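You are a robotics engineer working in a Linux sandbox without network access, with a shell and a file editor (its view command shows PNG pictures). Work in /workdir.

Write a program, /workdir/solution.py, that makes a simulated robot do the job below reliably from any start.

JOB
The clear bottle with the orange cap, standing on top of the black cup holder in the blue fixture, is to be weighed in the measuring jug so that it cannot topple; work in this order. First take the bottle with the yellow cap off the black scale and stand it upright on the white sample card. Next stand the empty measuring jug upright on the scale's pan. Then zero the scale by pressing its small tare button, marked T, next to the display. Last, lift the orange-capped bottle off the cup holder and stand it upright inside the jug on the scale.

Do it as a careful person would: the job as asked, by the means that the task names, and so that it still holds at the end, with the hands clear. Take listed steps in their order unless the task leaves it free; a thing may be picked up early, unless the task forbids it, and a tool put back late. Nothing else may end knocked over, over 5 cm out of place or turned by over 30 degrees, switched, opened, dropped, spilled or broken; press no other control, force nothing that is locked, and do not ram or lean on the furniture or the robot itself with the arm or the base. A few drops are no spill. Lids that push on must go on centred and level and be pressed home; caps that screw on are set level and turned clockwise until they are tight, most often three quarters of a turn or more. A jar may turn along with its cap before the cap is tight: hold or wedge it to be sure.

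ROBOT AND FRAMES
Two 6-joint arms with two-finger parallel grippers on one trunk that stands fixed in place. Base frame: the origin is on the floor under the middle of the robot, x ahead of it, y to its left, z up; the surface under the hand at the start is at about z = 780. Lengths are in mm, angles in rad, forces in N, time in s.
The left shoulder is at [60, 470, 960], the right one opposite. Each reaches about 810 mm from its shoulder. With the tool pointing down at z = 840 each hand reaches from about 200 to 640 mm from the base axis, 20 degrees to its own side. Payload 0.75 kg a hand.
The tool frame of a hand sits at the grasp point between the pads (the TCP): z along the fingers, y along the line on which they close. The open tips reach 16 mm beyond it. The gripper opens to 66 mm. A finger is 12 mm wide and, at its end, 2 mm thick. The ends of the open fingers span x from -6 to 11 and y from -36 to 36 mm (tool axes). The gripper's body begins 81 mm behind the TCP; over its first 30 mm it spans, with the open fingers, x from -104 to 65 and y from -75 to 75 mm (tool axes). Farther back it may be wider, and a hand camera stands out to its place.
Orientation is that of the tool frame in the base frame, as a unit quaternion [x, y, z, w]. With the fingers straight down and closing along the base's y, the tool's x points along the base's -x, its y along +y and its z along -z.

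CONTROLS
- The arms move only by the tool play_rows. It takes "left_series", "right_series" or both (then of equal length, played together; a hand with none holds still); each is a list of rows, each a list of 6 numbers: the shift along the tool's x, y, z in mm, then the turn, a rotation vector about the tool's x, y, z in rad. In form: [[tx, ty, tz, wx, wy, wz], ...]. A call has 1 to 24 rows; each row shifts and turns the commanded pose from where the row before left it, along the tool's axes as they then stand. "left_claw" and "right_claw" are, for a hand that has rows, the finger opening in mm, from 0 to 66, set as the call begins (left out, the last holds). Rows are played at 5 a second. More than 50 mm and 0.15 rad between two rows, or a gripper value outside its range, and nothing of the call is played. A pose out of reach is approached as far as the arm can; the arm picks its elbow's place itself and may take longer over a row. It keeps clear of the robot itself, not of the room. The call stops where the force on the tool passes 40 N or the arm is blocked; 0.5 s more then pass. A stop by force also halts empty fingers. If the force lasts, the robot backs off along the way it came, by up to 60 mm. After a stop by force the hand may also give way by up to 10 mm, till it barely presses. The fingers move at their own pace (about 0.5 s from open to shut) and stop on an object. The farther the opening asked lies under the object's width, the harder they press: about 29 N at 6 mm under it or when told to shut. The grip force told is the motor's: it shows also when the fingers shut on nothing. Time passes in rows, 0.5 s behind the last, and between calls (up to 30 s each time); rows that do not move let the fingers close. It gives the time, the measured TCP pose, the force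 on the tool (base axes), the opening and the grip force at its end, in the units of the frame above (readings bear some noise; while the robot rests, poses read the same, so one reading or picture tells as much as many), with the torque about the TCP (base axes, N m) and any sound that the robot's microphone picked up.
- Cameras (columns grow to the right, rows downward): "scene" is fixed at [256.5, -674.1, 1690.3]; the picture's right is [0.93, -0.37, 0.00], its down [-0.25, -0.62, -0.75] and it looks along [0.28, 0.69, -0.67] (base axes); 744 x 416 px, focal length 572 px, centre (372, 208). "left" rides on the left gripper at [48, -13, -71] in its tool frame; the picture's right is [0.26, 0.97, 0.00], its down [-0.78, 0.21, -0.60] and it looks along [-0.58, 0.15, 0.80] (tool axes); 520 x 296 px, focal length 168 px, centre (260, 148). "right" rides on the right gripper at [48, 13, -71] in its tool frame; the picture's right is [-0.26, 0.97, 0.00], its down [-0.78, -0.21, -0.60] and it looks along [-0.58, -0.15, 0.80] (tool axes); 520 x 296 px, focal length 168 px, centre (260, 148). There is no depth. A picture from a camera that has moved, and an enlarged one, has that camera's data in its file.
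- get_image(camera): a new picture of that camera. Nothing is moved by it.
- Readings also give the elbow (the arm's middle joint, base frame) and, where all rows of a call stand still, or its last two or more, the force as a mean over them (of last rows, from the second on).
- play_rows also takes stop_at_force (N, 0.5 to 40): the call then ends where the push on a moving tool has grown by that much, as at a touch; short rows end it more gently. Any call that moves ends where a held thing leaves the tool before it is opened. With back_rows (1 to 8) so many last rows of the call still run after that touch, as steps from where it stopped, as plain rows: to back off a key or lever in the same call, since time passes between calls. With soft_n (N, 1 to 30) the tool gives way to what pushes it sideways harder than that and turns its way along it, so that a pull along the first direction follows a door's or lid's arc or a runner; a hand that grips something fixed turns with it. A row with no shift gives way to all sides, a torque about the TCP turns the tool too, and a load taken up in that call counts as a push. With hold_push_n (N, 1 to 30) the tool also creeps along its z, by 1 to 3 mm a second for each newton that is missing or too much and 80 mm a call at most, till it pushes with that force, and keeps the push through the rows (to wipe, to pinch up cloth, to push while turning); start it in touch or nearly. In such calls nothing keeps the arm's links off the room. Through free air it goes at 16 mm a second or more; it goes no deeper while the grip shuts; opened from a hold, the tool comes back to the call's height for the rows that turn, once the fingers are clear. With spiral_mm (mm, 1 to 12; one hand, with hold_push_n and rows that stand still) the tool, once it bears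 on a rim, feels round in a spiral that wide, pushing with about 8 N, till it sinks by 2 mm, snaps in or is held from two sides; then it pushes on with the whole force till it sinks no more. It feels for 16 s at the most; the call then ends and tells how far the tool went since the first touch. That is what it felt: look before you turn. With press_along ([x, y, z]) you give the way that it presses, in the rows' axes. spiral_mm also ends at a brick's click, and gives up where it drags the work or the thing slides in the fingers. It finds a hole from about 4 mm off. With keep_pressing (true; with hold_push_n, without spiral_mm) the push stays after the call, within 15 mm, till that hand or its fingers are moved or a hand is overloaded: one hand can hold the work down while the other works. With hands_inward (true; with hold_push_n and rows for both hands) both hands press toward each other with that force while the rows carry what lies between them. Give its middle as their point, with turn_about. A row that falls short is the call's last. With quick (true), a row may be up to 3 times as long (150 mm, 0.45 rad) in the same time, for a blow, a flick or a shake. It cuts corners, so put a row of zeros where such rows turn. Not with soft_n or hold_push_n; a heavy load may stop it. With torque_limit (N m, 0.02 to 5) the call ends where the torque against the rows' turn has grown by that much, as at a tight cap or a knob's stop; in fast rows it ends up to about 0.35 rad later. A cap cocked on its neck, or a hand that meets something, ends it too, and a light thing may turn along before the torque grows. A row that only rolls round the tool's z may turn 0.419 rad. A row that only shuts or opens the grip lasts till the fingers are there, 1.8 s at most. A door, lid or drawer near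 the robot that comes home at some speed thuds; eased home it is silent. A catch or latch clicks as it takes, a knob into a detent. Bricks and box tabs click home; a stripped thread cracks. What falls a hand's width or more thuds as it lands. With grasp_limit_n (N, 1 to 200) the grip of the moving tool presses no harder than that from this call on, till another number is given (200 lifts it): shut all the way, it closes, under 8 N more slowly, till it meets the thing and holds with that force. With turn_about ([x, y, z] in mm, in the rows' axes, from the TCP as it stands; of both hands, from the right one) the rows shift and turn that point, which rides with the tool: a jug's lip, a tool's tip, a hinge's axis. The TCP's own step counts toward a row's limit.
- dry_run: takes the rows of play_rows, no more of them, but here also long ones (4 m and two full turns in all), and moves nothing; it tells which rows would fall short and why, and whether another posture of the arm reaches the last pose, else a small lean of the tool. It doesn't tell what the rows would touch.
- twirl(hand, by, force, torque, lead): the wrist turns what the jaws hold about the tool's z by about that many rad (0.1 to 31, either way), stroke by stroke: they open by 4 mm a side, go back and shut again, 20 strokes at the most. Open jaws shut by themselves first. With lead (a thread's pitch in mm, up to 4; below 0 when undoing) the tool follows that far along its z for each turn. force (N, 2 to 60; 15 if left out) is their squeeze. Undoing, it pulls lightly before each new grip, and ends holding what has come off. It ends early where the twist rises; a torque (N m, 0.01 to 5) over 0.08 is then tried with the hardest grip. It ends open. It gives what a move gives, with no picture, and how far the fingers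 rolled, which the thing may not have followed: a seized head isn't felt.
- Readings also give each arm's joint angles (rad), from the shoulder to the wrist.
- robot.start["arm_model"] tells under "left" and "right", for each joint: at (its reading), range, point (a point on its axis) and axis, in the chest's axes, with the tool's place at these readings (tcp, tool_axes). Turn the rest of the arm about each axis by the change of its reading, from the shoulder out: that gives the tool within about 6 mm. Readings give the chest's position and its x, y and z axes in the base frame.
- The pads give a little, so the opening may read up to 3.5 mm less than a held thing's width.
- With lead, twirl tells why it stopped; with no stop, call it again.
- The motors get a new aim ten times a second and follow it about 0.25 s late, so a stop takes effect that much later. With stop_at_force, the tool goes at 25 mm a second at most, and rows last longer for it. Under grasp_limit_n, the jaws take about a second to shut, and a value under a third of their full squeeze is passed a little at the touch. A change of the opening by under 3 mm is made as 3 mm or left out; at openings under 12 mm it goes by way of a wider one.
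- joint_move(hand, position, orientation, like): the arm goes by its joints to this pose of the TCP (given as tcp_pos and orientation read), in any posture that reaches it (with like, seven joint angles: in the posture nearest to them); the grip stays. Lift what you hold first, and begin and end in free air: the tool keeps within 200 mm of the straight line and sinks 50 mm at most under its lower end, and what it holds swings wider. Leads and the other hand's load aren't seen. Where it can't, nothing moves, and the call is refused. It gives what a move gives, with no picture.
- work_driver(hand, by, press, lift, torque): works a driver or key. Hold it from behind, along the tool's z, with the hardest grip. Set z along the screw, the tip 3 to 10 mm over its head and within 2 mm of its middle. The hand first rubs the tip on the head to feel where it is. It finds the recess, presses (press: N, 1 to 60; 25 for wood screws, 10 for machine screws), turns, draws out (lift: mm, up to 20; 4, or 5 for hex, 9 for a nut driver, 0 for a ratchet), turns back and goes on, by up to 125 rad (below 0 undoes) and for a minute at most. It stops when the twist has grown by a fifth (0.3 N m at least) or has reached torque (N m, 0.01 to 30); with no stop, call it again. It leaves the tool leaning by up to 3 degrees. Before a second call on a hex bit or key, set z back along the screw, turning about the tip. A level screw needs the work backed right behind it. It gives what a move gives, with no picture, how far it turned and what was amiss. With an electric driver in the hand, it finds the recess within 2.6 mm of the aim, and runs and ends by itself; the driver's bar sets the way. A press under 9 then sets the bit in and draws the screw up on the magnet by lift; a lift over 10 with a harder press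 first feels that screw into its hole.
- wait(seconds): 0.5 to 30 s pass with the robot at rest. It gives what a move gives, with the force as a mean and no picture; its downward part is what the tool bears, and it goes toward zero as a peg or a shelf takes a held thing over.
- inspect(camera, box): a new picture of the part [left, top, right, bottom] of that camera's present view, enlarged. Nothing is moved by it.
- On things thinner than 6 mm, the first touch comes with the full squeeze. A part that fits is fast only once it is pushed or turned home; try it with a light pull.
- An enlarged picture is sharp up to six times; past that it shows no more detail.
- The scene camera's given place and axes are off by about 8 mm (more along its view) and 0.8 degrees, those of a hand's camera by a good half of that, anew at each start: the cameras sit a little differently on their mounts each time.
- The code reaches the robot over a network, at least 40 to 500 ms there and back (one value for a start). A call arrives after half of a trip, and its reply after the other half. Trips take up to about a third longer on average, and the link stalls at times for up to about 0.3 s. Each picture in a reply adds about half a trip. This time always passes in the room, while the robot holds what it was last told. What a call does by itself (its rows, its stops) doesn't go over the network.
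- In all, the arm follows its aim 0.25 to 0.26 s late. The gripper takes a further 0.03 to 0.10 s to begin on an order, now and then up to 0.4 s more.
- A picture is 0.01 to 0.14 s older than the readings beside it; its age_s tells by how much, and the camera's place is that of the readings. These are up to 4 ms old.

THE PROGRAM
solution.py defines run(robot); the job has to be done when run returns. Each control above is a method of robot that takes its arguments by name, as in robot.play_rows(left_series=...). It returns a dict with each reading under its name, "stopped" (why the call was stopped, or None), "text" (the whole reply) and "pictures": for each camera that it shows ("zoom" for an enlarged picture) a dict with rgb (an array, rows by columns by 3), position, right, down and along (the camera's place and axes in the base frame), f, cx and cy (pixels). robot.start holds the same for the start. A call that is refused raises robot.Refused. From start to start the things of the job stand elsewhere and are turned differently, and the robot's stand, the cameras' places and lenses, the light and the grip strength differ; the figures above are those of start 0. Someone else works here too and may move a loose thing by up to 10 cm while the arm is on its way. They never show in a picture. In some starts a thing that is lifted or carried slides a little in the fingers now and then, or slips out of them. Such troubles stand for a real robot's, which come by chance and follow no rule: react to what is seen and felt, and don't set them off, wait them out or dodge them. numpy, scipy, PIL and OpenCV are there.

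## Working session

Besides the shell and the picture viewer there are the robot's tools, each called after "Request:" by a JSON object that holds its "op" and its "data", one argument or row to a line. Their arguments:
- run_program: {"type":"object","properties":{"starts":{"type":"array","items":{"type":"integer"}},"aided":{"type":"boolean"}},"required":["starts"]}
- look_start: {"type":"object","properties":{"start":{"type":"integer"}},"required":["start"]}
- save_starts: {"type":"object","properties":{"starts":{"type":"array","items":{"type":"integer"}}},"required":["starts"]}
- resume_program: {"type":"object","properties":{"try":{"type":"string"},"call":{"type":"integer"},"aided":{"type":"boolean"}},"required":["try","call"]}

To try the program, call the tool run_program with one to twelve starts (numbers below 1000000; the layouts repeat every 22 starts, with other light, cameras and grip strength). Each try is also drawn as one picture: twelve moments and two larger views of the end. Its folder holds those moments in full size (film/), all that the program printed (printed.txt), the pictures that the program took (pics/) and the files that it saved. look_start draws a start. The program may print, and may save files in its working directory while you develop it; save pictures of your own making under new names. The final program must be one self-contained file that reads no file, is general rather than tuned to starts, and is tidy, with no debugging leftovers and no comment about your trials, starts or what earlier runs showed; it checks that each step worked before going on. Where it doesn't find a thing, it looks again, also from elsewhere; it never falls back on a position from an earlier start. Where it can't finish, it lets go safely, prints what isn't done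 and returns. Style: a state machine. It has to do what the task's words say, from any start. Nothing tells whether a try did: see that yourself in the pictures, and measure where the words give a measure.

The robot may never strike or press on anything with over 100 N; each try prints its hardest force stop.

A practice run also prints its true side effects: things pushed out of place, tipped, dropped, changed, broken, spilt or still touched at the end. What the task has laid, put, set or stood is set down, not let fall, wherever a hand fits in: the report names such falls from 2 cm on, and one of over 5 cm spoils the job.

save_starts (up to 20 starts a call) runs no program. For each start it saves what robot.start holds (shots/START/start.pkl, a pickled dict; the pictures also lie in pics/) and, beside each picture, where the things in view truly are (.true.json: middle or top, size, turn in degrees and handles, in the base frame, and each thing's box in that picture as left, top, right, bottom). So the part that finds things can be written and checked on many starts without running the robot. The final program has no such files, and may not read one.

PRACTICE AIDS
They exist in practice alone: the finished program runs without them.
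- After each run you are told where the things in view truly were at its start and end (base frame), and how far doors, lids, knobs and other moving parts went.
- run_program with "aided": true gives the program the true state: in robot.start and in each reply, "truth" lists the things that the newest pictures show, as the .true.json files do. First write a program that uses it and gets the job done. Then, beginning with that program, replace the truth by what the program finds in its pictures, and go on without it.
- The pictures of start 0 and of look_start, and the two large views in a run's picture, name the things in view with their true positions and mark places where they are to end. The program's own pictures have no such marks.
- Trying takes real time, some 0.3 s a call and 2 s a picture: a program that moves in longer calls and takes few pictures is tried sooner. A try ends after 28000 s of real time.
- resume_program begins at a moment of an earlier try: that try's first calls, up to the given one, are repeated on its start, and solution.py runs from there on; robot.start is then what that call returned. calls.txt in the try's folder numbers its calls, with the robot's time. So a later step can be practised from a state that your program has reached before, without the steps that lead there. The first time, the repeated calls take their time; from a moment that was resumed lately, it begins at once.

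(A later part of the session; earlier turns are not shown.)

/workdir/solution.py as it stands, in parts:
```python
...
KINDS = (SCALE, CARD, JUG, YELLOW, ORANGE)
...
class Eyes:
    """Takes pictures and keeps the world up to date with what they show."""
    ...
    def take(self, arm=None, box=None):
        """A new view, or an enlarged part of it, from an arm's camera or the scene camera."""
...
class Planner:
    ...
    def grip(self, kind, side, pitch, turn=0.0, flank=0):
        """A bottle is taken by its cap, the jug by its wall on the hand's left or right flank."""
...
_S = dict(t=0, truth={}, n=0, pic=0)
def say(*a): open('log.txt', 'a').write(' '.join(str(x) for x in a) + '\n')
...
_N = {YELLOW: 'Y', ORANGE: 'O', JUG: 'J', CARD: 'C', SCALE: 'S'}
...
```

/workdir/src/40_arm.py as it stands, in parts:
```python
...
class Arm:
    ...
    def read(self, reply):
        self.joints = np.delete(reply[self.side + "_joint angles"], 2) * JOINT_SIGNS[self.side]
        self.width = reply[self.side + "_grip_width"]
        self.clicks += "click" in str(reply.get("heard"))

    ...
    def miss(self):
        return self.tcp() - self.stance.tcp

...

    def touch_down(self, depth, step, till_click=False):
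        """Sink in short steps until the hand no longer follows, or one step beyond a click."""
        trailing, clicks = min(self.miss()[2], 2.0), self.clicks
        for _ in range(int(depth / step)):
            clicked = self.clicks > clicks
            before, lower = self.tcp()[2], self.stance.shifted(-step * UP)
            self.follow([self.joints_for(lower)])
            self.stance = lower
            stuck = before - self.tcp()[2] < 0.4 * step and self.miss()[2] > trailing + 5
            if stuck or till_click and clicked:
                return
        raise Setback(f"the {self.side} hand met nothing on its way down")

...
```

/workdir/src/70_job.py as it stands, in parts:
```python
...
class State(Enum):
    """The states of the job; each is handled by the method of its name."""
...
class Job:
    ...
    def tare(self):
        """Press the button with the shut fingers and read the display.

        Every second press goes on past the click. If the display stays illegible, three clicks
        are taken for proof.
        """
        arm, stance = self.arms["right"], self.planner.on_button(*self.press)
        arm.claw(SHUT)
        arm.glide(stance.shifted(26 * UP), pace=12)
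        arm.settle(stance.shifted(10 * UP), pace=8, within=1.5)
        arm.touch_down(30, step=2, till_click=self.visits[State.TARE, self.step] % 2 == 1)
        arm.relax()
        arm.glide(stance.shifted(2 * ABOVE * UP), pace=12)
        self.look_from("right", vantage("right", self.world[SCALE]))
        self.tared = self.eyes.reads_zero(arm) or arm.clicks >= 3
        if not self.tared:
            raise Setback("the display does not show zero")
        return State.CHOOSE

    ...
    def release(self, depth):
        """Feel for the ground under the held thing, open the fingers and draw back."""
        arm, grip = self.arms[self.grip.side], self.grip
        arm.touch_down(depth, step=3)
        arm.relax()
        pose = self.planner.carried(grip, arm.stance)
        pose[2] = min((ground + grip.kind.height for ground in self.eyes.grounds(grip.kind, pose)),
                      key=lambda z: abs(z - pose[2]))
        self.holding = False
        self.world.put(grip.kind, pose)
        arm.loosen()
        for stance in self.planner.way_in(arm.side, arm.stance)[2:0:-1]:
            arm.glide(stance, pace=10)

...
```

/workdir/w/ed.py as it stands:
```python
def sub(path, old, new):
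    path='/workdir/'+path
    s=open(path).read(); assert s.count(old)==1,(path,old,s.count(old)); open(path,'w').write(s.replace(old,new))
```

```bash
cd /workdir; python3 - <<'EOF'
exec(open('/workdir/w/ed.py').read())
sub('src/40_arm.py','''    def touch_down(self, depth, step, till_click=False):
        """Sink in short steps until the hand no longer follows, or one step beyond a click."""
''','''    def touch_down(self, depth, step, strain, till_click=False):
        """Sink in short steps until the hand stays `strain` behind, or one step beyond a click."""
''')
sub('src/40_arm.py','''self.miss()[2] > trailing + 5''','''self.miss()[2] > trailing + strain''')
sub('src/70_job.py','''        arm.touch_down(30, step=2, till_click=self.visits[State.TARE, self.step] % 2 == 1)
''','''        arm.touch_down(40, step=2, strain=11, till_click=self.visits[State.TARE, self.step] % 2)
''')
sub('src/70_job.py','''arm.touch_down(depth, step=3)''','''arm.touch_down(depth, step=3, strain=5)''')
EOF
w/build.sh dev; cat >> solution.py <<'EOF'
_l2 = Eyes.look
def _lk(s, arm=None, kinds=KINDS):
    r = _l2(s, arm, kinds)
    if len(kinds) == 1:
        j = _S['job']; s.take(j.arms[j.grip.side]); say('  above', _N[kinds[0]], _S['n'], j.grip.side, bool(r))
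    return r
Eyes.look = _lk
EOF
```

```text
1780 solution.py
```

Request:
{"op": "run_program", "data": {
  "starts": [188,189,196,197,198,199,167,169,170,178],
  "aided": true
}}

```text
start 188: the program ran to its end; ended at 303 s after 254 calls; force stops 0; side effects: none; picture: runs/026_start188/film.png
truly, at the start (base frame, mm): spare bottle with the yellow cap middle [398.0, -153.0, 893.0], turned -90.0 degrees; test card top [639.0, 126.0, 782.0], turned -12.0 degrees; measuring jug middle [389.0, 104.0, 852.0], turned 38.0 degrees; bench scale pan top [398.0, -153.0, 798.0], turned -90.0 degrees; bench scale tare button middle [294.0, -208.0, 799.0], slid to -0.0 (shut 0.0, open 2.0); plastic bottle middle [762.0, -393.0, 1111.0], turned 82.0 degrees; bottle cap middle [398.0, -153.0, 983.0], turned -90.0 degrees; bottle cap middle [650.0, 537.0, 1000.0], turned -60.0 degrees; clamp lever middle [624.0, -395.0, 954.0], turned to 0.0 degrees (shut 0.0, open 75.0); brass thumb screw middle [636.0, -402.0, 921.0], turned to 0.0 degrees (shut 0.0, open 360.0); front hold-down finger middle [696.0, -420.0, 1019.0], turned to 0.0 degrees (shut 0.0, open 80.0); black star knob middle [669.0, -376.0, 960.0], turned to 0.0 degrees (shut 0.0, open 270.0)
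truly, at the end (base frame, mm): spare bottle with the yellow cap middle [639.0, 125.0, 878.0], turned -59.0 degrees; test card top [640.0, 126.0, 782.0], turned -12.0 degrees; measuring jug middle [407.0, -157.0, 870.0], turned -18.0 degrees; bench scale tare button middle [294.0, -208.0, 799.0], slid to -0.0 (shut 0.0, open 2.0); plastic bottle middle [398.0, -149.0, 897.0], turned 119.0 degrees; bottle cap middle [650.0, 537.0, 1000.0], turned -60.0 degrees; hex key middle [520.0, -610.0, 782.0], turned -70.0 degrees; clamp lever middle [624.0, -395.0, 954.0], turned to 0.0 degrees (shut 0.0, open 75.0); sample bottle two middle [610.0, 657.0, 875.0], turned -98.0 degrees; brass thumb screw middle [636.0, -402.0, 921.0], turned to 0.0 degrees (shut 0.0, open 360.0); tall bottle middle [650.0, 537.0, 893.0], turned -60.0 degrees
truly, parts that move: bench scale tare button slides from 0 (shut) to 2 (open) mm: -0 at the start, -0 to 2 on the way, -0 at the end; clamp lever turns from 0 (shut) to 75 (open) degrees: 0 at the start, 0 to 0 on the way, 0 at the end; brass thumb screw turns from 0 (shut) to 360 (open) degrees: 0 at the start, 0 to 0 on the way, 0 at the end; front hold-down finger turns from 0 (shut) to 80 (open) degrees: 0 at the start, 0 to 0 on the way, 0 at the end; black star knob turns from 0 (shut) to 270 (open) degrees: 0 at the start, 0 to 0 on the way, 0 at the end; front probe tip slides from 0 (shut) to 4 (open) mm: 3.2 at the start, 3.2 to 3.4 on the way, 3.4 at the end; rear hold-down finger turns from 0 (shut) to 80 (open) degrees: -0 at the start, -0 to -0 on the way, -0 at the end
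The job is done.

start 189: the program ran to its end; ended at 351 s after 231 calls; force stops 0; side effects: none; picture: runs/026_start189/film.png
truly, at the start (base frame, mm): spare bottle with the yellow cap middle [398.0, -17.0, 893.0], turned -90.0 degrees; test card top [703.0, 304.0, 782.0], turned -103.0 degrees; measuring jug middle [441.0, 320.0, 852.0], turned -110.0 degrees; bench scale pan top [398.0, -17.0, 798.0], turned -90.0 degrees; plastic bottle middle [745.0, -248.0, 1111.0], turned -180.0 degrees; jug top [446.0, 334.0, 784.0], turned -110.0 degrees; hex key middle [520.0, -460.0, 782.0], turned -70.0 degrees; bottle cap middle [650.0, 673.0, 1000.0], turned -60.0 degrees; clamp lever middle [624.0, -245.0, 954.0], turned to 0.0 degrees (shut 0.0, open 75.0)
truly, at the end (base frame, mm): spare bottle with the yellow cap middle [706.0, 303.0, 878.0], turned -49.0 degrees; test card top [703.0, 304.0, 782.0], turned -103.0 degrees; measuring jug middle [407.0, -33.0, 870.0], turned -63.0 degrees; plastic bottle middle [406.0, -17.0, 897.0], turned -146.0 degrees; spanner middle [505.0, -670.0, 784.0], turned -96.0 degrees; hex key middle [520.0, -460.0, 782.0], turned -70.0 degrees
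truly, parts that move: clamp lever turns from 0 (shut) to 75 (open) degrees: 0 at the start, 0 to 0 on the way, 0 at the end; bench scale tare button slides from 0 (shut) to 2 (open) mm: -0 at the start, -0 to -0 on the way, -0 at the end; brass thumb screw turns from 0 (shut) to 360 (open) degrees: 0 at the start, 0 to 0 on the way, 0 at the end; black star knob turns from 0 (shut) to 270 (open) degrees: 0 at the start, 0 to 0 on the way, 0 at the end; front hold-down finger turns from 0 (shut) to 80 (open) degrees: 0 at the start, 0 to 0 on the way, 0 at the end; rear hold-down finger turns from 0 (shut) to 80 (open) degrees: -0 at the start, -0 to -0 on the way, -0 at the end
The job is done.

start 196: the program ran to its end; ended at 422 s after 246 calls; force stops 0; side effects: none; picture: runs/026_start196/film.png
truly, at the start (base frame, mm): spare bottle with the yellow cap middle [311.0, -180.0, 893.0], turned -90.0 degrees; test card top [657.0, 111.0, 782.0], turned -11.0 degrees; measuring jug middle [351.0, 148.0, 852.0], turned -139.0 degrees; bench scale pan top [311.0, -180.0, 798.0], turned -90.0 degrees; bench scale tare button middle [207.0, -235.0, 799.0], slid to -0.0 (shut 0.0, open 2.0); plastic bottle middle [775.0, -351.0, 1111.0], turned 41.0 degrees; bottle cap middle [311.0, -180.0, 983.0], turned -90.0 degrees; bottle cap middle [563.0, 510.0, 1000.0], turned -60.0 degrees; tall bottle middle [563.0, 510.0, 893.0], turned -60.0 degrees; sample bottle two middle [523.0, 630.0, 875.0], turned -98.0 degrees; bench scale middle [293.0, -180.0, 789.0], turned -90.0 degrees
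truly, at the end (base frame, mm): spare bottle with the yellow cap middle [655.0, 111.0, 878.0], turned -55.0 degrees; test card top [657.0, 111.0, 782.0], turned -10.0 degrees; measuring jug middle [316.0, -193.0, 870.0], turned -63.0 degrees; bench scale tare button middle [207.0, -235.0, 799.0], slid to -0.0 (shut 0.0, open 2.0); plastic bottle middle [308.0, -181.0, 897.0], turned 81.0 degrees; bottle cap middle [563.0, 510.0, 1000.0], turned -60.0 degrees; tall bottle middle [563.0, 510.0, 893.0], turned -60.0 degrees; bottle cap middle [308.0, -181.0, 987.0], turned 81.0 degrees; hex key middle [520.0, -560.0, 782.0], turned -70.0 degrees; clamp lever middle [624.0, -345.0, 954.0], turned to 0.0 degrees (shut 0.0, open 75.0)
truly, parts that move: bench scale tare button slides from 0 (shut) to 2 (open) mm: -0 at the start, -0 to 2 on the way, -0 at the end; clamp lever turns from 0 (shut) to 75 (open) degrees: 0 at the start, 0 to 0 on the way, 0 at the end; brass thumb screw turns from 0 (shut) to 360 (open) degrees: 0 at the start, 0 to 0 on the way, 0 at the end; black star knob turns from 0 (shut) to 270 (open) degrees: 0 at the start, 0 to 0 on the way, 0 at the end; front hold-down finger turns from 0 (shut) to 80 (open) degrees: 0 at the start, 0 to 0 on the way, 0 at the end; front probe tip slides from 0 (shut) to 4 (open) mm: 3.3 at the start, 3.3 to 3.4 on the way, 3.4 at the end; left probe tip slides from 0 (shut) to 4 (open) mm: 3 at the start, 3 to 3 on the way, 3 at the end; rear hold-down finger turns from 0 (shut) to 80 (open) degrees: -0 at the start, -0 to -0 on the way, -0 at the end
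The job is done.

start 197: the program ran to its end; ended at 323 s after 225 calls; force stops 0; side effects: none; picture: runs/026_start197/film.png
truly, at the start (base frame, mm): spare bottle with the yellow cap middle [398.0, -23.0, 893.0], turned -90.0 degrees; test card top [569.0, 169.0, 782.0], turned -165.0 degrees; measuring jug middle [360.0, 305.0, 852.0], turned -27.0 degrees; bench scale pan top [398.0, -23.0, 798.0], turned -90.0 degrees; bench scale tare button middle [294.0, -78.0, 799.0], slid to -0.0 (shut 0.0, open 2.0); plastic bottle middle [767.0, -274.0, 1111.0], turned -121.0 degrees; jug top [347.0, 312.0, 784.0], turned -27.0 degrees; bottle cap middle [398.0, -23.0, 983.0], turned -90.0 degrees; clamp lever middle [624.0, -295.0, 954.0], turned to 0.0 degrees (shut 0.0, open 75.0); hex key middle [520.0, -510.0, 782.0], turned -70.0 degrees; front hold-down finger middle [696.0, -320.0, 1019.0], turned to 0.0 degrees (shut 0.0, open 80.0)
truly, at the end (base frame, mm): spare bottle with the yellow cap middle [572.0, 168.0, 878.0], turned -65.0 degrees; test card top [569.0, 169.0, 782.0], turned -165.0 degrees; measuring jug middle [407.0, -36.0, 870.0], turned -48.0 degrees; bench scale tare button middle [294.0, -78.0, 799.0], slid to -0.0 (shut 0.0, open 2.0); plastic bottle middle [400.0, -21.0, 897.0], turned -84.0 degrees; hex key middle [520.0, -510.0, 782.0], turned -70.0 degrees; spanner middle [505.0, -720.0, 784.0], turned -96.0 degrees
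truly, parts that move: bench scale tare button slides from 0 (shut) to 2 (open) mm: -0 at the start, -0 to 2 on the way, -0 at the end; clamp lever turns from 0 (shut) to 75 (open) degrees: 0 at the start, 0 to 0 on the way, 0 at the end; front hold-down finger turns from 0 (shut) to 80 (open) degrees: 0 at the start, 0 to 0 on the way, 0 at the end; black star knob turns from 0 (shut) to 270 (open) degrees: 0 at the start, 0 to 0 on the way, 0 at the end; brass thumb screw turns from 0 (shut) to 360 (open) degrees: 0 at the start, 0 to 0 on the way, 0 at the end; front probe tip slides from 0 (shut) to 4 (open) mm: 3.2 at the start, 3.2 to 3.2 on the way, 3.2 at the end; rear hold-down finger turns from 0 (shut) to 80 (open) degrees: -0 at the start, -0 to -0 on the way, -0 at the end
The job is done.

start 198: the program ran to its end; ended at 315 s after 229 calls; force stops 0; side effects: none; picture: runs/026_start198/film.png
truly, at the start (base frame, mm): spare bottle with the yellow cap middle [398.0, 43.0, 893.0], turned -90.0 degrees; test card top [629.0, 194.0, 782.0], turned -140.0 degrees; measuring jug middle [388.0, 384.0, 852.0], turned 108.0 degrees; bench scale pan top [398.0, 43.0, 798.0], turned -90.0 degrees; bench scale tare button middle [294.0, -12.0, 799.0], slid to -0.0 (shut 0.0, open 2.0); plastic bottle middle [740.0, -281.0, 1111.0], turned 44.0 degrees; jug top [393.0, 370.0, 784.0], turned 108.0 degrees; clamp lever middle [624.0, -295.0, 954.0], turned to 0.0 degrees (shut 0.0, open 75.0); hex key middle [520.0, -510.0, 782.0], turned -70.0 degrees; front hold-down finger middle [696.0, -320.0, 1019.0], turned to 0.0 degrees (shut 0.0, open 80.0)
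truly, at the end (base frame, mm): spare bottle with the yellow cap middle [625.0, 190.0, 878.0], turned -61.0 degrees; test card top [629.0, 194.0, 782.0], turned -140.0 degrees; measuring jug middle [395.0, 45.0, 870.0], turned 111.0 degrees; bench scale pan top [398.0, 43.0, 798.0], turned -90.0 degrees; bench scale tare button middle [294.0, -12.0, 799.0], slid to -0.0 (shut 0.0, open 2.0); plastic bottle middle [401.0, 36.0, 897.0], turned 84.0 degrees; jug top [400.0, 32.0, 802.0], turned 111.0 degrees; hex key middle [520.0, -510.0, 782.0], turned -70.0 degrees; spanner middle [505.0, -720.0, 784.0], turned -96.0 degrees
truly, parts that move: bench scale tare button slides from 0 (shut) to 2 (open) mm: -0 at the start, -0 to 2 on the way, -0 at the end; clamp lever turns from 0 (shut) to 75 (open) degrees: 0 at the start, 0 to 0 on the way, 0 at the end; front hold-down finger turns from 0 (shut) to 80 (open) degrees: 0 at the start, 0 to 0 on the way, 0 at the end; black star knob turns from 0 (shut) to 270 (open) degrees: 0 at the start, 0 to 0 on the way, 0 at the end; brass thumb screw turns from 0 (shut) to 360 (open) degrees: 0 at the start, 0 to 0 on the way, 0 at the end; front probe tip slides from 0 (shut) to 4 (open) mm: 3.2 at the start, 3.2 to 3.2 on the way, 3.2 at the end; rear hold-down finger turns from 0 (shut) to 80 (open) degrees: -0 at the start, -0 to -0 on the way, -0 at the end; rear steel lock screw turns from 0 (shut) to 180 (open) degrees: 0 at the start, 0 to 0 on the way, 0 at the end
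The job is done.

start 199: the program ran to its end; ended at 364 s after 236 calls; force stops 0; side effects: none; picture: runs/026_start199/film.png
truly, at the start (base frame, mm): spare bottle with the yellow cap middle [398.0, -79.0, 893.0], turned -90.0 degrees; test card top [702.0, 154.0, 782.0], turned 50.0 degrees; measuring jug middle [404.0, 172.0, 852.0], turned -23.0 degrees; bench scale pan top [398.0, -79.0, 798.0], turned -90.0 degrees; bench scale tare button middle [294.0, -134.0, 799.0], slid to -0.0 (shut 0.0, open 2.0); plastic bottle middle [749.0, -339.0, 1111.0], turned -122.0 degrees; clamp lever middle [624.0, -345.0, 954.0], turned to 0.0 degrees (shut 0.0, open 75.0); bottle cap middle [650.0, 611.0, 1000.0], turned -60.0 degrees; front hold-down finger middle [696.0, -370.0, 1019.0], turned to 0.0 degrees (shut 0.0, open 80.0); bottle cap middle [398.0, -79.0, 983.0], turned -90.0 degrees; black star knob middle [669.0, -326.0, 960.0], turned to 0.0 degrees (shut 0.0, open 270.0); hex key middle [520.0, -560.0, 782.0], turned -70.0 degrees
truly, at the end (base frame, mm): spare bottle with the yellow cap middle [699.0, 150.0, 878.0], turned -58.0 degrees; test card top [703.0, 153.0, 782.0], turned 50.0 degrees; measuring jug middle [411.0, -85.0, 870.0], turned -24.0 degrees; plastic bottle middle [402.0, -75.0, 897.0], turned -83.0 degrees; hex key middle [520.0, -560.0, 782.0], turned -70.0 degrees; clamp lever middle [624.0, -345.0, 954.0], turned to 0.0 degrees (shut 0.0, open 75.0)
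truly, parts that move: bench scale tare button slides from 0 (shut) to 2 (open) mm: -0 at the start, -0 to 2 on the way, -0 at the end; clamp lever turns from 0 (shut) to 75 (open) degrees: 0 at the start, 0 to 0 on the way, 0 at the end; front hold-down finger turns from 0 (shut) to 80 (open) degrees: 0 at the start, 0 to 0 on the way, 0 at the end; black star knob turns from 0 (shut) to 270 (open) degrees: 0 at the start, 0 to 0 on the way, 0 at the end; brass thumb screw turns from 0 (shut) to 360 (open) degrees: 0 at the start, 0 to 0 on the way, 0 at the end; front probe tip slides from 0 (shut) to 4 (open) mm: 3.2 at the start, 3.2 to 3.4 on the way, 3.4 at the end; rear hold-down finger turns from 0 (shut) to 80 (open) degrees: -0 at the start, -0 to -0 on the way, -0 at the end
The job is done.

start 167: the program ran to its end; ended at 328 s after 228 calls; force stops 0; side effects: none; picture: runs/026_start167/film.png
truly, at the start (base frame, mm): spare bottle with the yellow cap middle [398.0, -17.0, 893.0], turned -90.0 degrees; test card top [703.0, 304.0, 782.0], turned -103.0 degrees; measuring jug middle [441.0, 320.0, 852.0], turned -110.0 degrees; bench scale pan top [398.0, -17.0, 798.0], turned -90.0 degrees; bench scale tare button middle [294.0, -72.0, 799.0], slid to -0.0 (shut 0.0, open 2.0); plastic bottle middle [745.0, -248.0, 1111.0], turned -180.0 degrees; jug top [446.0, 334.0, 784.0], turned -110.0 degrees; bottle cap middle [398.0, -17.0, 983.0], turned -90.0 degrees; hex key middle [520.0, -460.0, 782.0], turned -70.0 degrees; clamp lever middle [624.0, -245.0, 954.0], turned to 0.0 degrees (shut 0.0, open 75.0)
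truly, at the end (base frame, mm): spare bottle with the yellow cap middle [705.0, 306.0, 878.0], turned -49.0 degrees; measuring jug middle [403.0, -36.0, 870.0], turned -64.0 degrees; bench scale tare button middle [294.0, -72.0, 799.0], slid to -0.0 (shut 0.0, open 2.0); plastic bottle middle [397.0, -19.0, 897.0], turned -144.0 degrees; spanner middle [505.0, -670.0, 784.0], turned -96.0 degrees; hex key middle [520.0, -460.0, 782.0], turned -70.0 degrees
truly, parts that move: bench scale tare button slides from 0 (shut) to 2 (open) mm: -0 at the start, -0 to 0.9 on the way, -0 at the end; clamp lever turns from 0 (shut) to 75 (open) degrees: 0 at the start, 0 to 0 on the way, 0 at the end; brass thumb screw turns from 0 (shut) to 360 (open) degrees: 0 at the start, 0 to 0 on the way, 0 at the end; black star knob turns from 0 (shut) to 270 (open) degrees: 0 at the start, 0 to 0 on the way, 0 at the end; front probe tip slides from 0 (shut) to 4 (open) mm: 3.2 at the start, 3.2 to 3.4 on the way, 3.4 at the end; front hold-down finger turns from 0 (shut) to 80 (open) degrees: 0 at the start, 0 to 0 on the way, 0 at the end; rear hold-down finger turns from 0 (shut) to 80 (open) degrees: -0 at the start, -0 to -0 on the way, -0 at the end
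The job is done.

start 169: the program ran to its end; ended at 337 s after 235 calls; force stops 0; side effects: none; picture: runs/026_start169/film.png
truly, at the start (base frame, mm): spare bottle with the yellow cap middle [398.0, -96.0, 893.0], turned -90.0 degrees; test card top [665.0, 262.0, 782.0], turned 111.0 degrees; measuring jug middle [425.0, 236.0, 852.0], turned 81.0 degrees; bench scale pan top [398.0, -96.0, 798.0], turned -90.0 degrees; bench scale tare button middle [294.0, -151.0, 799.0], slid to -0.0 (shut 0.0, open 2.0); plastic bottle middle [742.0, -262.0, 1111.0], turned -74.0 degrees; bottle cap middle [650.0, 594.0, 1000.0], turned -60.0 degrees; clamp lever middle [624.0, -295.0, 954.0], turned to 0.0 degrees (shut 0.0, open 75.0); bottle cap middle [398.0, -96.0, 983.0], turned -90.0 degrees; hex key middle [520.0, -510.0, 782.0], turned -70.0 degrees; front hold-down finger middle [696.0, -320.0, 1019.0], turned to 0.0 degrees (shut 0.0, open 80.0)
truly, at the end (base frame, mm): spare bottle with the yellow cap middle [665.0, 262.0, 878.0], turned -50.0 degrees; test card top [665.0, 262.0, 782.0], turned 111.0 degrees; measuring jug middle [398.0, -84.0, 870.0], turned 105.0 degrees; plastic bottle middle [406.0, -95.0, 897.0], turned -44.0 degrees; hex key middle [520.0, -510.0, 782.0], turned -70.0 degrees; spanner middle [505.0, -720.0, 784.0], turned -96.0 degrees
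truly, parts that move: bench scale tare button slides from 0 (shut) to 2 (open) mm: -0 at the start, -0 to 1.6 on the way, -0 at the end; clamp lever turns from 0 (shut) to 75 (open) degrees: 0 at the start, 0 to 0 on the way, 0 at the end; front hold-down finger turns from 0 (shut) to 80 (open) degrees: 0 at the start, 0 to 0 on the way, 0 at the end; black star knob turns from 0 (shut) to 270 (open) degrees: 0 at the start, 0 to 0 on the way, 0 at the end; brass thumb screw turns from 0 (shut) to 360 (open) degrees: 0 at the start, 0 to 0 on the way, 0 at the end; front probe tip slides from 0 (shut) to 4 (open) mm: 3.3 at the start, 3.3 to 3.4 on the way, 3.4 at the end; rear hold-down finger turns from 0 (shut) to 80 (open) degrees: -0 at the start, -0 to -0 on the way, -0 at the end; left probe tip slides from 0 (shut) to 4 (open) mm: 2.9 at the start, 2.9 to 2.9 on the way, 2.9 at the end
The job is done.

start 170: the program ran to its end; ended at 297 s after 217 calls; force stops 0; side effects: none; picture: runs/026_start170/film.png
truly, at the start (base frame, mm): spare bottle with the yellow cap middle [398.0, 70.0, 893.0], turned -90.0 degrees; test card top [648.0, 290.0, 782.0], turned -93.0 degrees; measuring jug middle [362.0, 261.0, 852.0], turned 157.0 degrees; bench scale pan top [398.0, 70.0, 798.0], turned -90.0 degrees; bench scale tare button middle [294.0, 15.0, 799.0], slid to -0.0 (shut 0.0, open 2.0); plastic bottle middle [735.0, -239.0, 1111.0], turned 68.0 degrees; jug top [375.0, 255.0, 784.0], turned 157.0 degrees; bottle cap middle [398.0, 70.0, 983.0], turned -90.0 degrees; hex key middle [520.0, -460.0, 782.0], turned -70.0 degrees; clamp lever middle [624.0, -245.0, 954.0], turned to 0.0 degrees (shut 0.0, open 75.0)
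truly, at the end (base frame, mm): spare bottle with the yellow cap middle [651.0, 289.0, 878.0], turned -57.0 degrees; test card top [648.0, 290.0, 782.0], turned -93.0 degrees; measuring jug middle [391.0, 83.0, 870.0], turned 115.0 degrees; bench scale pan top [398.0, 70.0, 798.0], turned -90.0 degrees; bench scale tare button middle [294.0, 15.0, 799.0], slid to -0.0 (shut 0.0, open 2.0); plastic bottle middle [401.0, 76.0, 897.0], turned 107.0 degrees; jug top [398.0, 70.0, 802.0], turned 115.0 degrees; spanner middle [505.0, -670.0, 784.0], turned -96.0 degrees; hex key middle [520.0, -460.0, 782.0], turned -70.0 degrees
truly, parts that move: bench scale tare button slides from 0 (shut) to 2 (open) mm: -0 at the start, -0 to 2 on the way, -0 at the end; clamp lever turns from 0 (shut) to 75 (open) degrees: 0 at the start, 0 to 0 on the way, 0 at the end; black star knob turns from 0 (shut) to 270 (open) degrees: 0 at the start, 0 to 0 on the way, 0 at the end; front hold-down finger turns from 0 (shut) to 80 (open) degrees: 0 at the start, 0 to 0 on the way, 0 at the end; brass thumb screw turns from 0 (shut) to 360 (open) degrees: 0 at the start, 0 to 0 on the way, 0 at the end; front probe tip slides from 0 (shut) to 4 (open) mm: 3.2 at the start, 3.2 to 3.4 on the way, 3.4 at the end; rear hold-down finger turns from 0 (shut) to 80 (open) degrees: -0 at the start, -0 to -0 on the way, -0 at the end
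The job is done.

start 178: the program ran to its end; ended at 372 s after 247 calls; force stops 0; side effects: none; picture: runs/026_start178/film.png
truly, at the start (base frame, mm): spare bottle with the yellow cap middle [398.0, -193.0, 893.0], turned -90.0 degrees; test card top [586.0, 161.0, 782.0], turned -14.0 degrees; measuring jug middle [367.0, 94.0, 852.0], turned -162.0 degrees; bench scale pan top [398.0, -193.0, 798.0], turned -90.0 degrees; bench scale tare button middle [294.0, -248.0, 799.0], slid to -0.0 (shut 0.0, open 2.0); plastic bottle middle [772.0, -377.0, 1111.0], turned 142.0 degrees; bottle cap middle [398.0, -193.0, 983.0], turned -90.0 degrees; bottle cap middle [650.0, 497.0, 1000.0], turned -60.0 degrees; bench scale middle [380.0, -193.0, 789.0], turned -90.0 degrees; tall bottle middle [650.0, 497.0, 893.0], turned -60.0 degrees
truly, at the end (base frame, mm): spare bottle with the yellow cap middle [587.0, 158.0, 878.0], turned -57.0 degrees; test card top [586.0, 161.0, 782.0], turned -14.0 degrees; measuring jug middle [393.0, -176.0, 870.0], turned 113.0 degrees; plastic bottle middle [399.0, -186.0, 897.0], turned 174.0 degrees; hex key middle [520.0, -610.0, 782.0], turned -70.0 degrees; clamp lever middle [624.0, -395.0, 954.0], turned to 0.0 degrees (shut 0.0, open 75.0); bottle cap middle [399.0, -186.0, 987.0], turned 174.0 degrees
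truly, parts that move: bench scale tare button slides from 0 (shut) to 2 (open) mm: -0 at the start, -0 to 2 on the way, -0 at the end; clamp lever turns from 0 (shut) to 75 (open) degrees: 0 at the start, 0 to 0 on the way, 0 at the end; black star knob turns from 0 (shut) to 270 (open) degrees: 0 at the start, 0 to 0 on the way, 0 at the end; front hold-down finger turns from 0 (shut) to 80 (open) degrees: 0 at the start, 0 to 0 on the way, 0 at the end; front probe tip slides from 0 (shut) to 4 (open) mm: 3.2 at the start, 3.2 to 3.4 on the way, 3.4 at the end; rear hold-down finger turns from 0 (shut) to 80 (open) degrees: -0 at the start, -0 to -0 on the way, -0 at the end
The job is done.
```

```bash
cd /workdir; python3 w/rep.py 026 | cut -c1-300; for s in 189 167; do awk '/^== tare/{p=1} /^== approach O/{exit} p' runs/026_start$s/log.txt | grep -v "^    new\|^    err\|^    at" | cut -c1-170; done; cd runs/026_start189; ls | grep "ink\|right_z\|scene_z" | paste -sd' '; ls film; sed -n 135,150p calls.txt | cut -c1-200
```

```text
026_start167 Y3 J6 O4 apY@35 pk li ca pd apJ@76 pk TILT J 5 in pick_up li ca pd aim@115 tare@130 <click> apO@153 pk li ca pd review@224 "ok" t328 n228 cpu40 Fmax24
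026_start169 Y1 J4 O6 apY@37 pk li ca pd apJ@74 pk li ca TILT J 5 in carry pd aim@125 tare@140 <click> apO@163 pk li SLID O [-1, 1, -13, 0, 1] ca pd review@231 "ok" t336 n235 cpu45 Fmax23
026_start170 Y3 J1 O7 apY@36 pk li ca pd apJ@72 pk li ca pd aim@107 tare@124 <click> apO@143 pk li ca pd review@213 "ok" t297 n217 cpu44 Fmax25
026_start178 Y4 J4 O3 apY@38 pk li ca pd apJ@92 MOVED J in approach [-54, 23, 0, -3, 0] apJ@103 pk li ca TILT J 5 in carry pd aim@141 tare@156 <click> apO@177 pk li ca pd review@243 "ok" t371 n247 cpu42 Fmax29
026_start188 Y1 J5 O5 apY@38 pk li ca pd apJ@96 pk li ca pd aim@143 tare@158 <click> apO@180 pk li ca pd review@250 "ok" t303 n254 cpu45 Fmax25
026_start189 Y3 J4 O6 apY@37 pk li ca pd apJ@77 pk TILT J 5 in pick_up li ca pd aim@114 tare@130 <click> apO@156 pk li ca pd review@227 "ok" t350 n231 cpu40 Fmax26
026_start196 Y3 J2 O1 apY@37 pk li ca pd apJ@85 pk TILT J 5 in pick_up li ca pd aim@136 tare@150 <click> apO@169 pk li ca pd review@242 "ok" t421 n246 cpu38 Fmax35
026_start197 Y2 J2 O5 apY@36 pk li ca pd apJ@72 pk li ca pd aim@116 tare@131 <click> apO@155 pk li ca pd review@221 "ok" t323 n225 cpu40 Fmax25
026_start198 Y4 J11 O3 apY@36 pk li ca pd apJ@76 pk MOVED J in pick_up [-44, 76, 0, -1, 0] apJ@86 pk MOVED J in pick_up [4, -7, 3, -8, 3] li SLID J [-1, -2, -10, -3, -1] ca pd aim@122 tare@139 <click> apO@159 pk li ca pd review@225 "ok" t315 n229 cpu49 Fmax25
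026_start199 Y4 J2 O8 apY@38 pk li ca pd SLID Y [2, -8, 1, 0, 0] apJ@94 pk li ca SLID J [-1, 3, -11, -2, -1] pd aim@135 tare@150 <click> apO@173 pk li ca pd review@232 "ok" t363 n236 cpu43 Fmax25
== tare - t=219 call=130 cpu=35 
   claw 0.0 0.0 miss [-2.5  0.   0.9]
   glide r [296.0, -69.0, 843.0] p36 t0 miss [ 1.  -0.8  0. ] w 0.0 c 133 q3 2.08 F 7
   glide r [296.0, -69.0, 827.0] p36 t0 miss [ 1.3 -0.9 -0.2] w 0.0 c 135 q3 2.09 F 7
   glide r [296.0, -69.0, 827.0] p36 t0 miss [ 0.4 -2.6 -2.4] w 0.0 c 136 q3 2.09 F 4
  SOUND 230.0 heard click
   glide r [296.0, -69.0, 827.0] p36 t0 miss [0.9 0.9 0.2] w 0.0 c 137 q3 2.08 F 9
   touch r [296.0, -69.0, 811.0] p36 t0 miss [ 2.6  4.5 11.4] w 0.0 c 145 F 18
   relax [298.0, -64.0, 823.0] p36 t0 miss [0.3 0.5 0.5]
   glide r [296.0, -69.0, 885.0] p36 t0 miss [-2.5  0.8 -3.7] w 0.0 c 149 q3 2.06 F 10
   glide r [278.0, -99.0, 1120.0] p36 t0 miss [-1.6 -1.6  2. ] w 0.0 c 150 q3 1.68 F 9
   jump r [233.0, -137.0, 1120.0] p0 t0 miss [0.4 0.8 1.8]
   claw 66.0 65.9 miss [-0.7  1.3  0.8]
  look right c 154 seen SCJYO Sh+1.53/1.0 Ch-1.31/1.0 Jh+1.11/0.9 Yh+1.25/1.0
  zero? True
== tare - t=207 call=130 cpu=35 
   claw 0.0 0.0 miss [-1.7 -0.1 -2. ]
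   glide r [294.0, -73.0, 843.0] p36 t0 miss [0.6 0.  1.6] w 0.0 c 133 q3 2.13 F 7
   glide r [294.0, -73.0, 827.0] p36 t0 miss [ 0.4 -0.7 -0.7] w 0.0 c 135 q3 2.13 F 7
  SOUND 220.2 heard click
   touch r [294.0, -73.0, 813.0] p36 t0 miss [1.9 3.3 2.7] w 0.0 c 142 F 14
   relax [296.0, -70.0, 816.0] p36 t0 miss [-0.1 -0.1 -0.8]
   glide r [294.0, -73.0, 885.0] p36 t0 miss [-2.3  2.2 -2.5] w 0.0 c 146 q3 2.09 F 10
   glide r [279.0, -100.0, 1120.0] p36 t0 miss [-1.6 -1.3  1.7] w 0.0 c 147 q3 1.68 F 9
   jump r [233.0, -137.0, 1120.0] p0 t0 miss [0.2 1.2 0.7]
   claw 66.0 65.7 miss [0.3 1.4 0.4]
  look right c 151 seen SCJYO Sh+1.67/1.0 Ch-1.38/1.0 Jh+1.24/0.8 Yh+1.08/1.0
  zero? True
ink156.png v004_scene_z.pkl v005_scene_z.pkl v006_scene_z.pkl v007_scene_z.pkl v008_scene_z.pkl v043_scene_z.pkl v076_scene_z.pkl v113_scene_z.pkl v156_right_z.pkl v226_scene_z.pkl
00_0s.png
01_21s.png
02_44s.png
03_56s.png
04_85s.png
05_106s.png
06_146s.png
07_187s.png
08_232s.png
09_277s.png
10_340s.png
11_351s.png
135 228.0 s joint_move
136 229.0 s joint_move
137 230.0 s joint_move
138 230.9 s joint_move
139 231.9 s joint_move
140 232.9 s joint_move
141 233.9 s joint_move
142 234.8 s joint_move
143 235.8 s joint_move
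144 236.7 s joint_move
145 237.7 s joint_move
146 238.7 s joint_move
147 239.8 s joint_move
148 240.8 s joint_move
149 241.9 s joint_move
150 247.2 s play_rows
```

View /workdir/runs/026_start189/film.png

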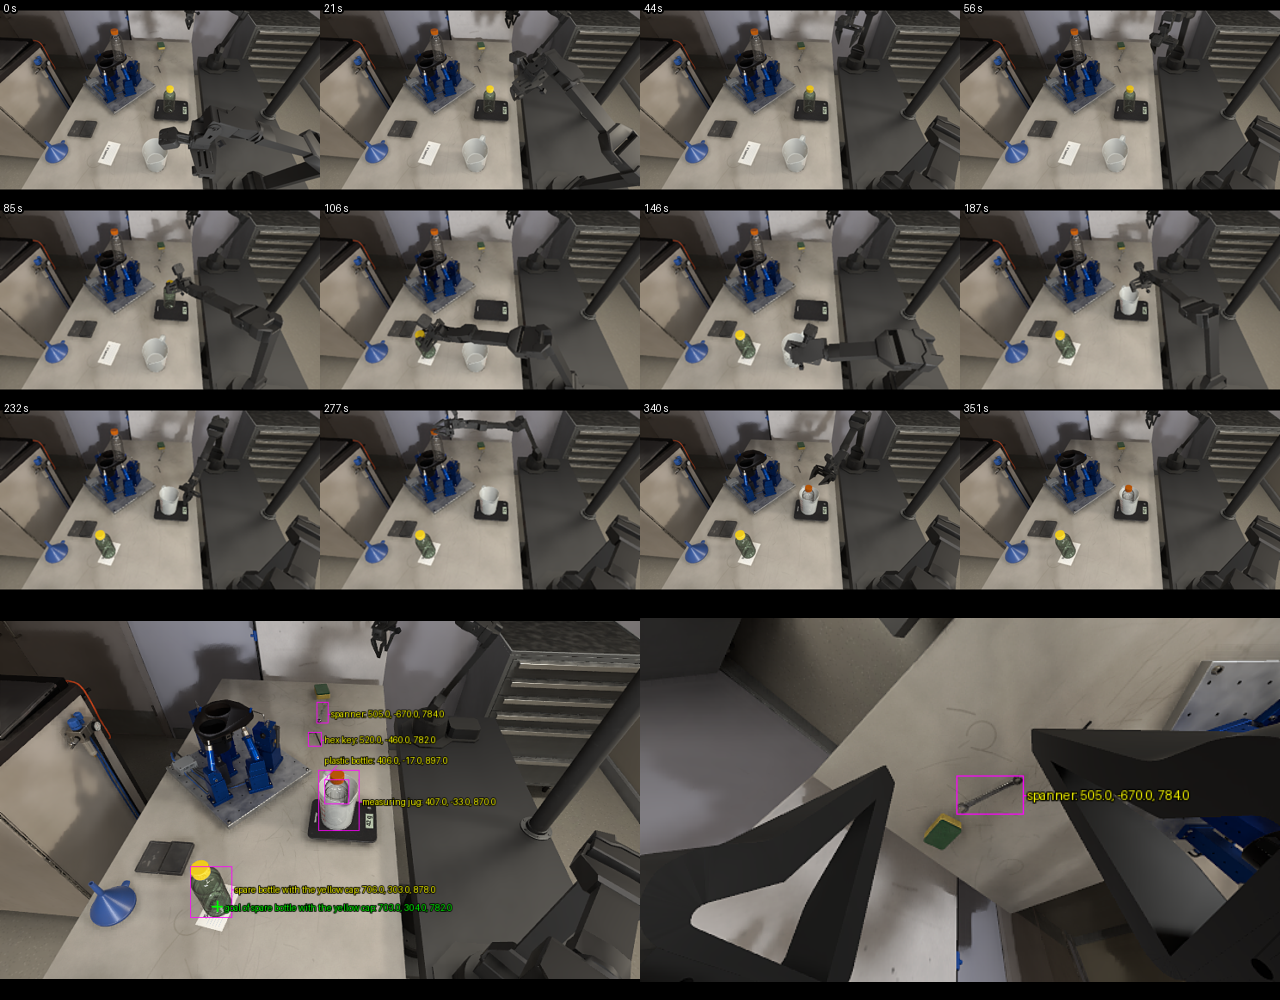

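```bash
cd /workdir && ls && wc -l src/*.py
```

```text
pics
runs
shots
solution.py
src
start0
w
   82 src/00_head.py
  186 src/10_vision.py
  163 src/15_things.py
   54 src/20_kinematics.py
  129 src/30_world.py
  207 src/40_arm.py
  189 src/50_eyes.py
  297 src/60_plan.py
  387 src/70_job.py
 1694 total
```

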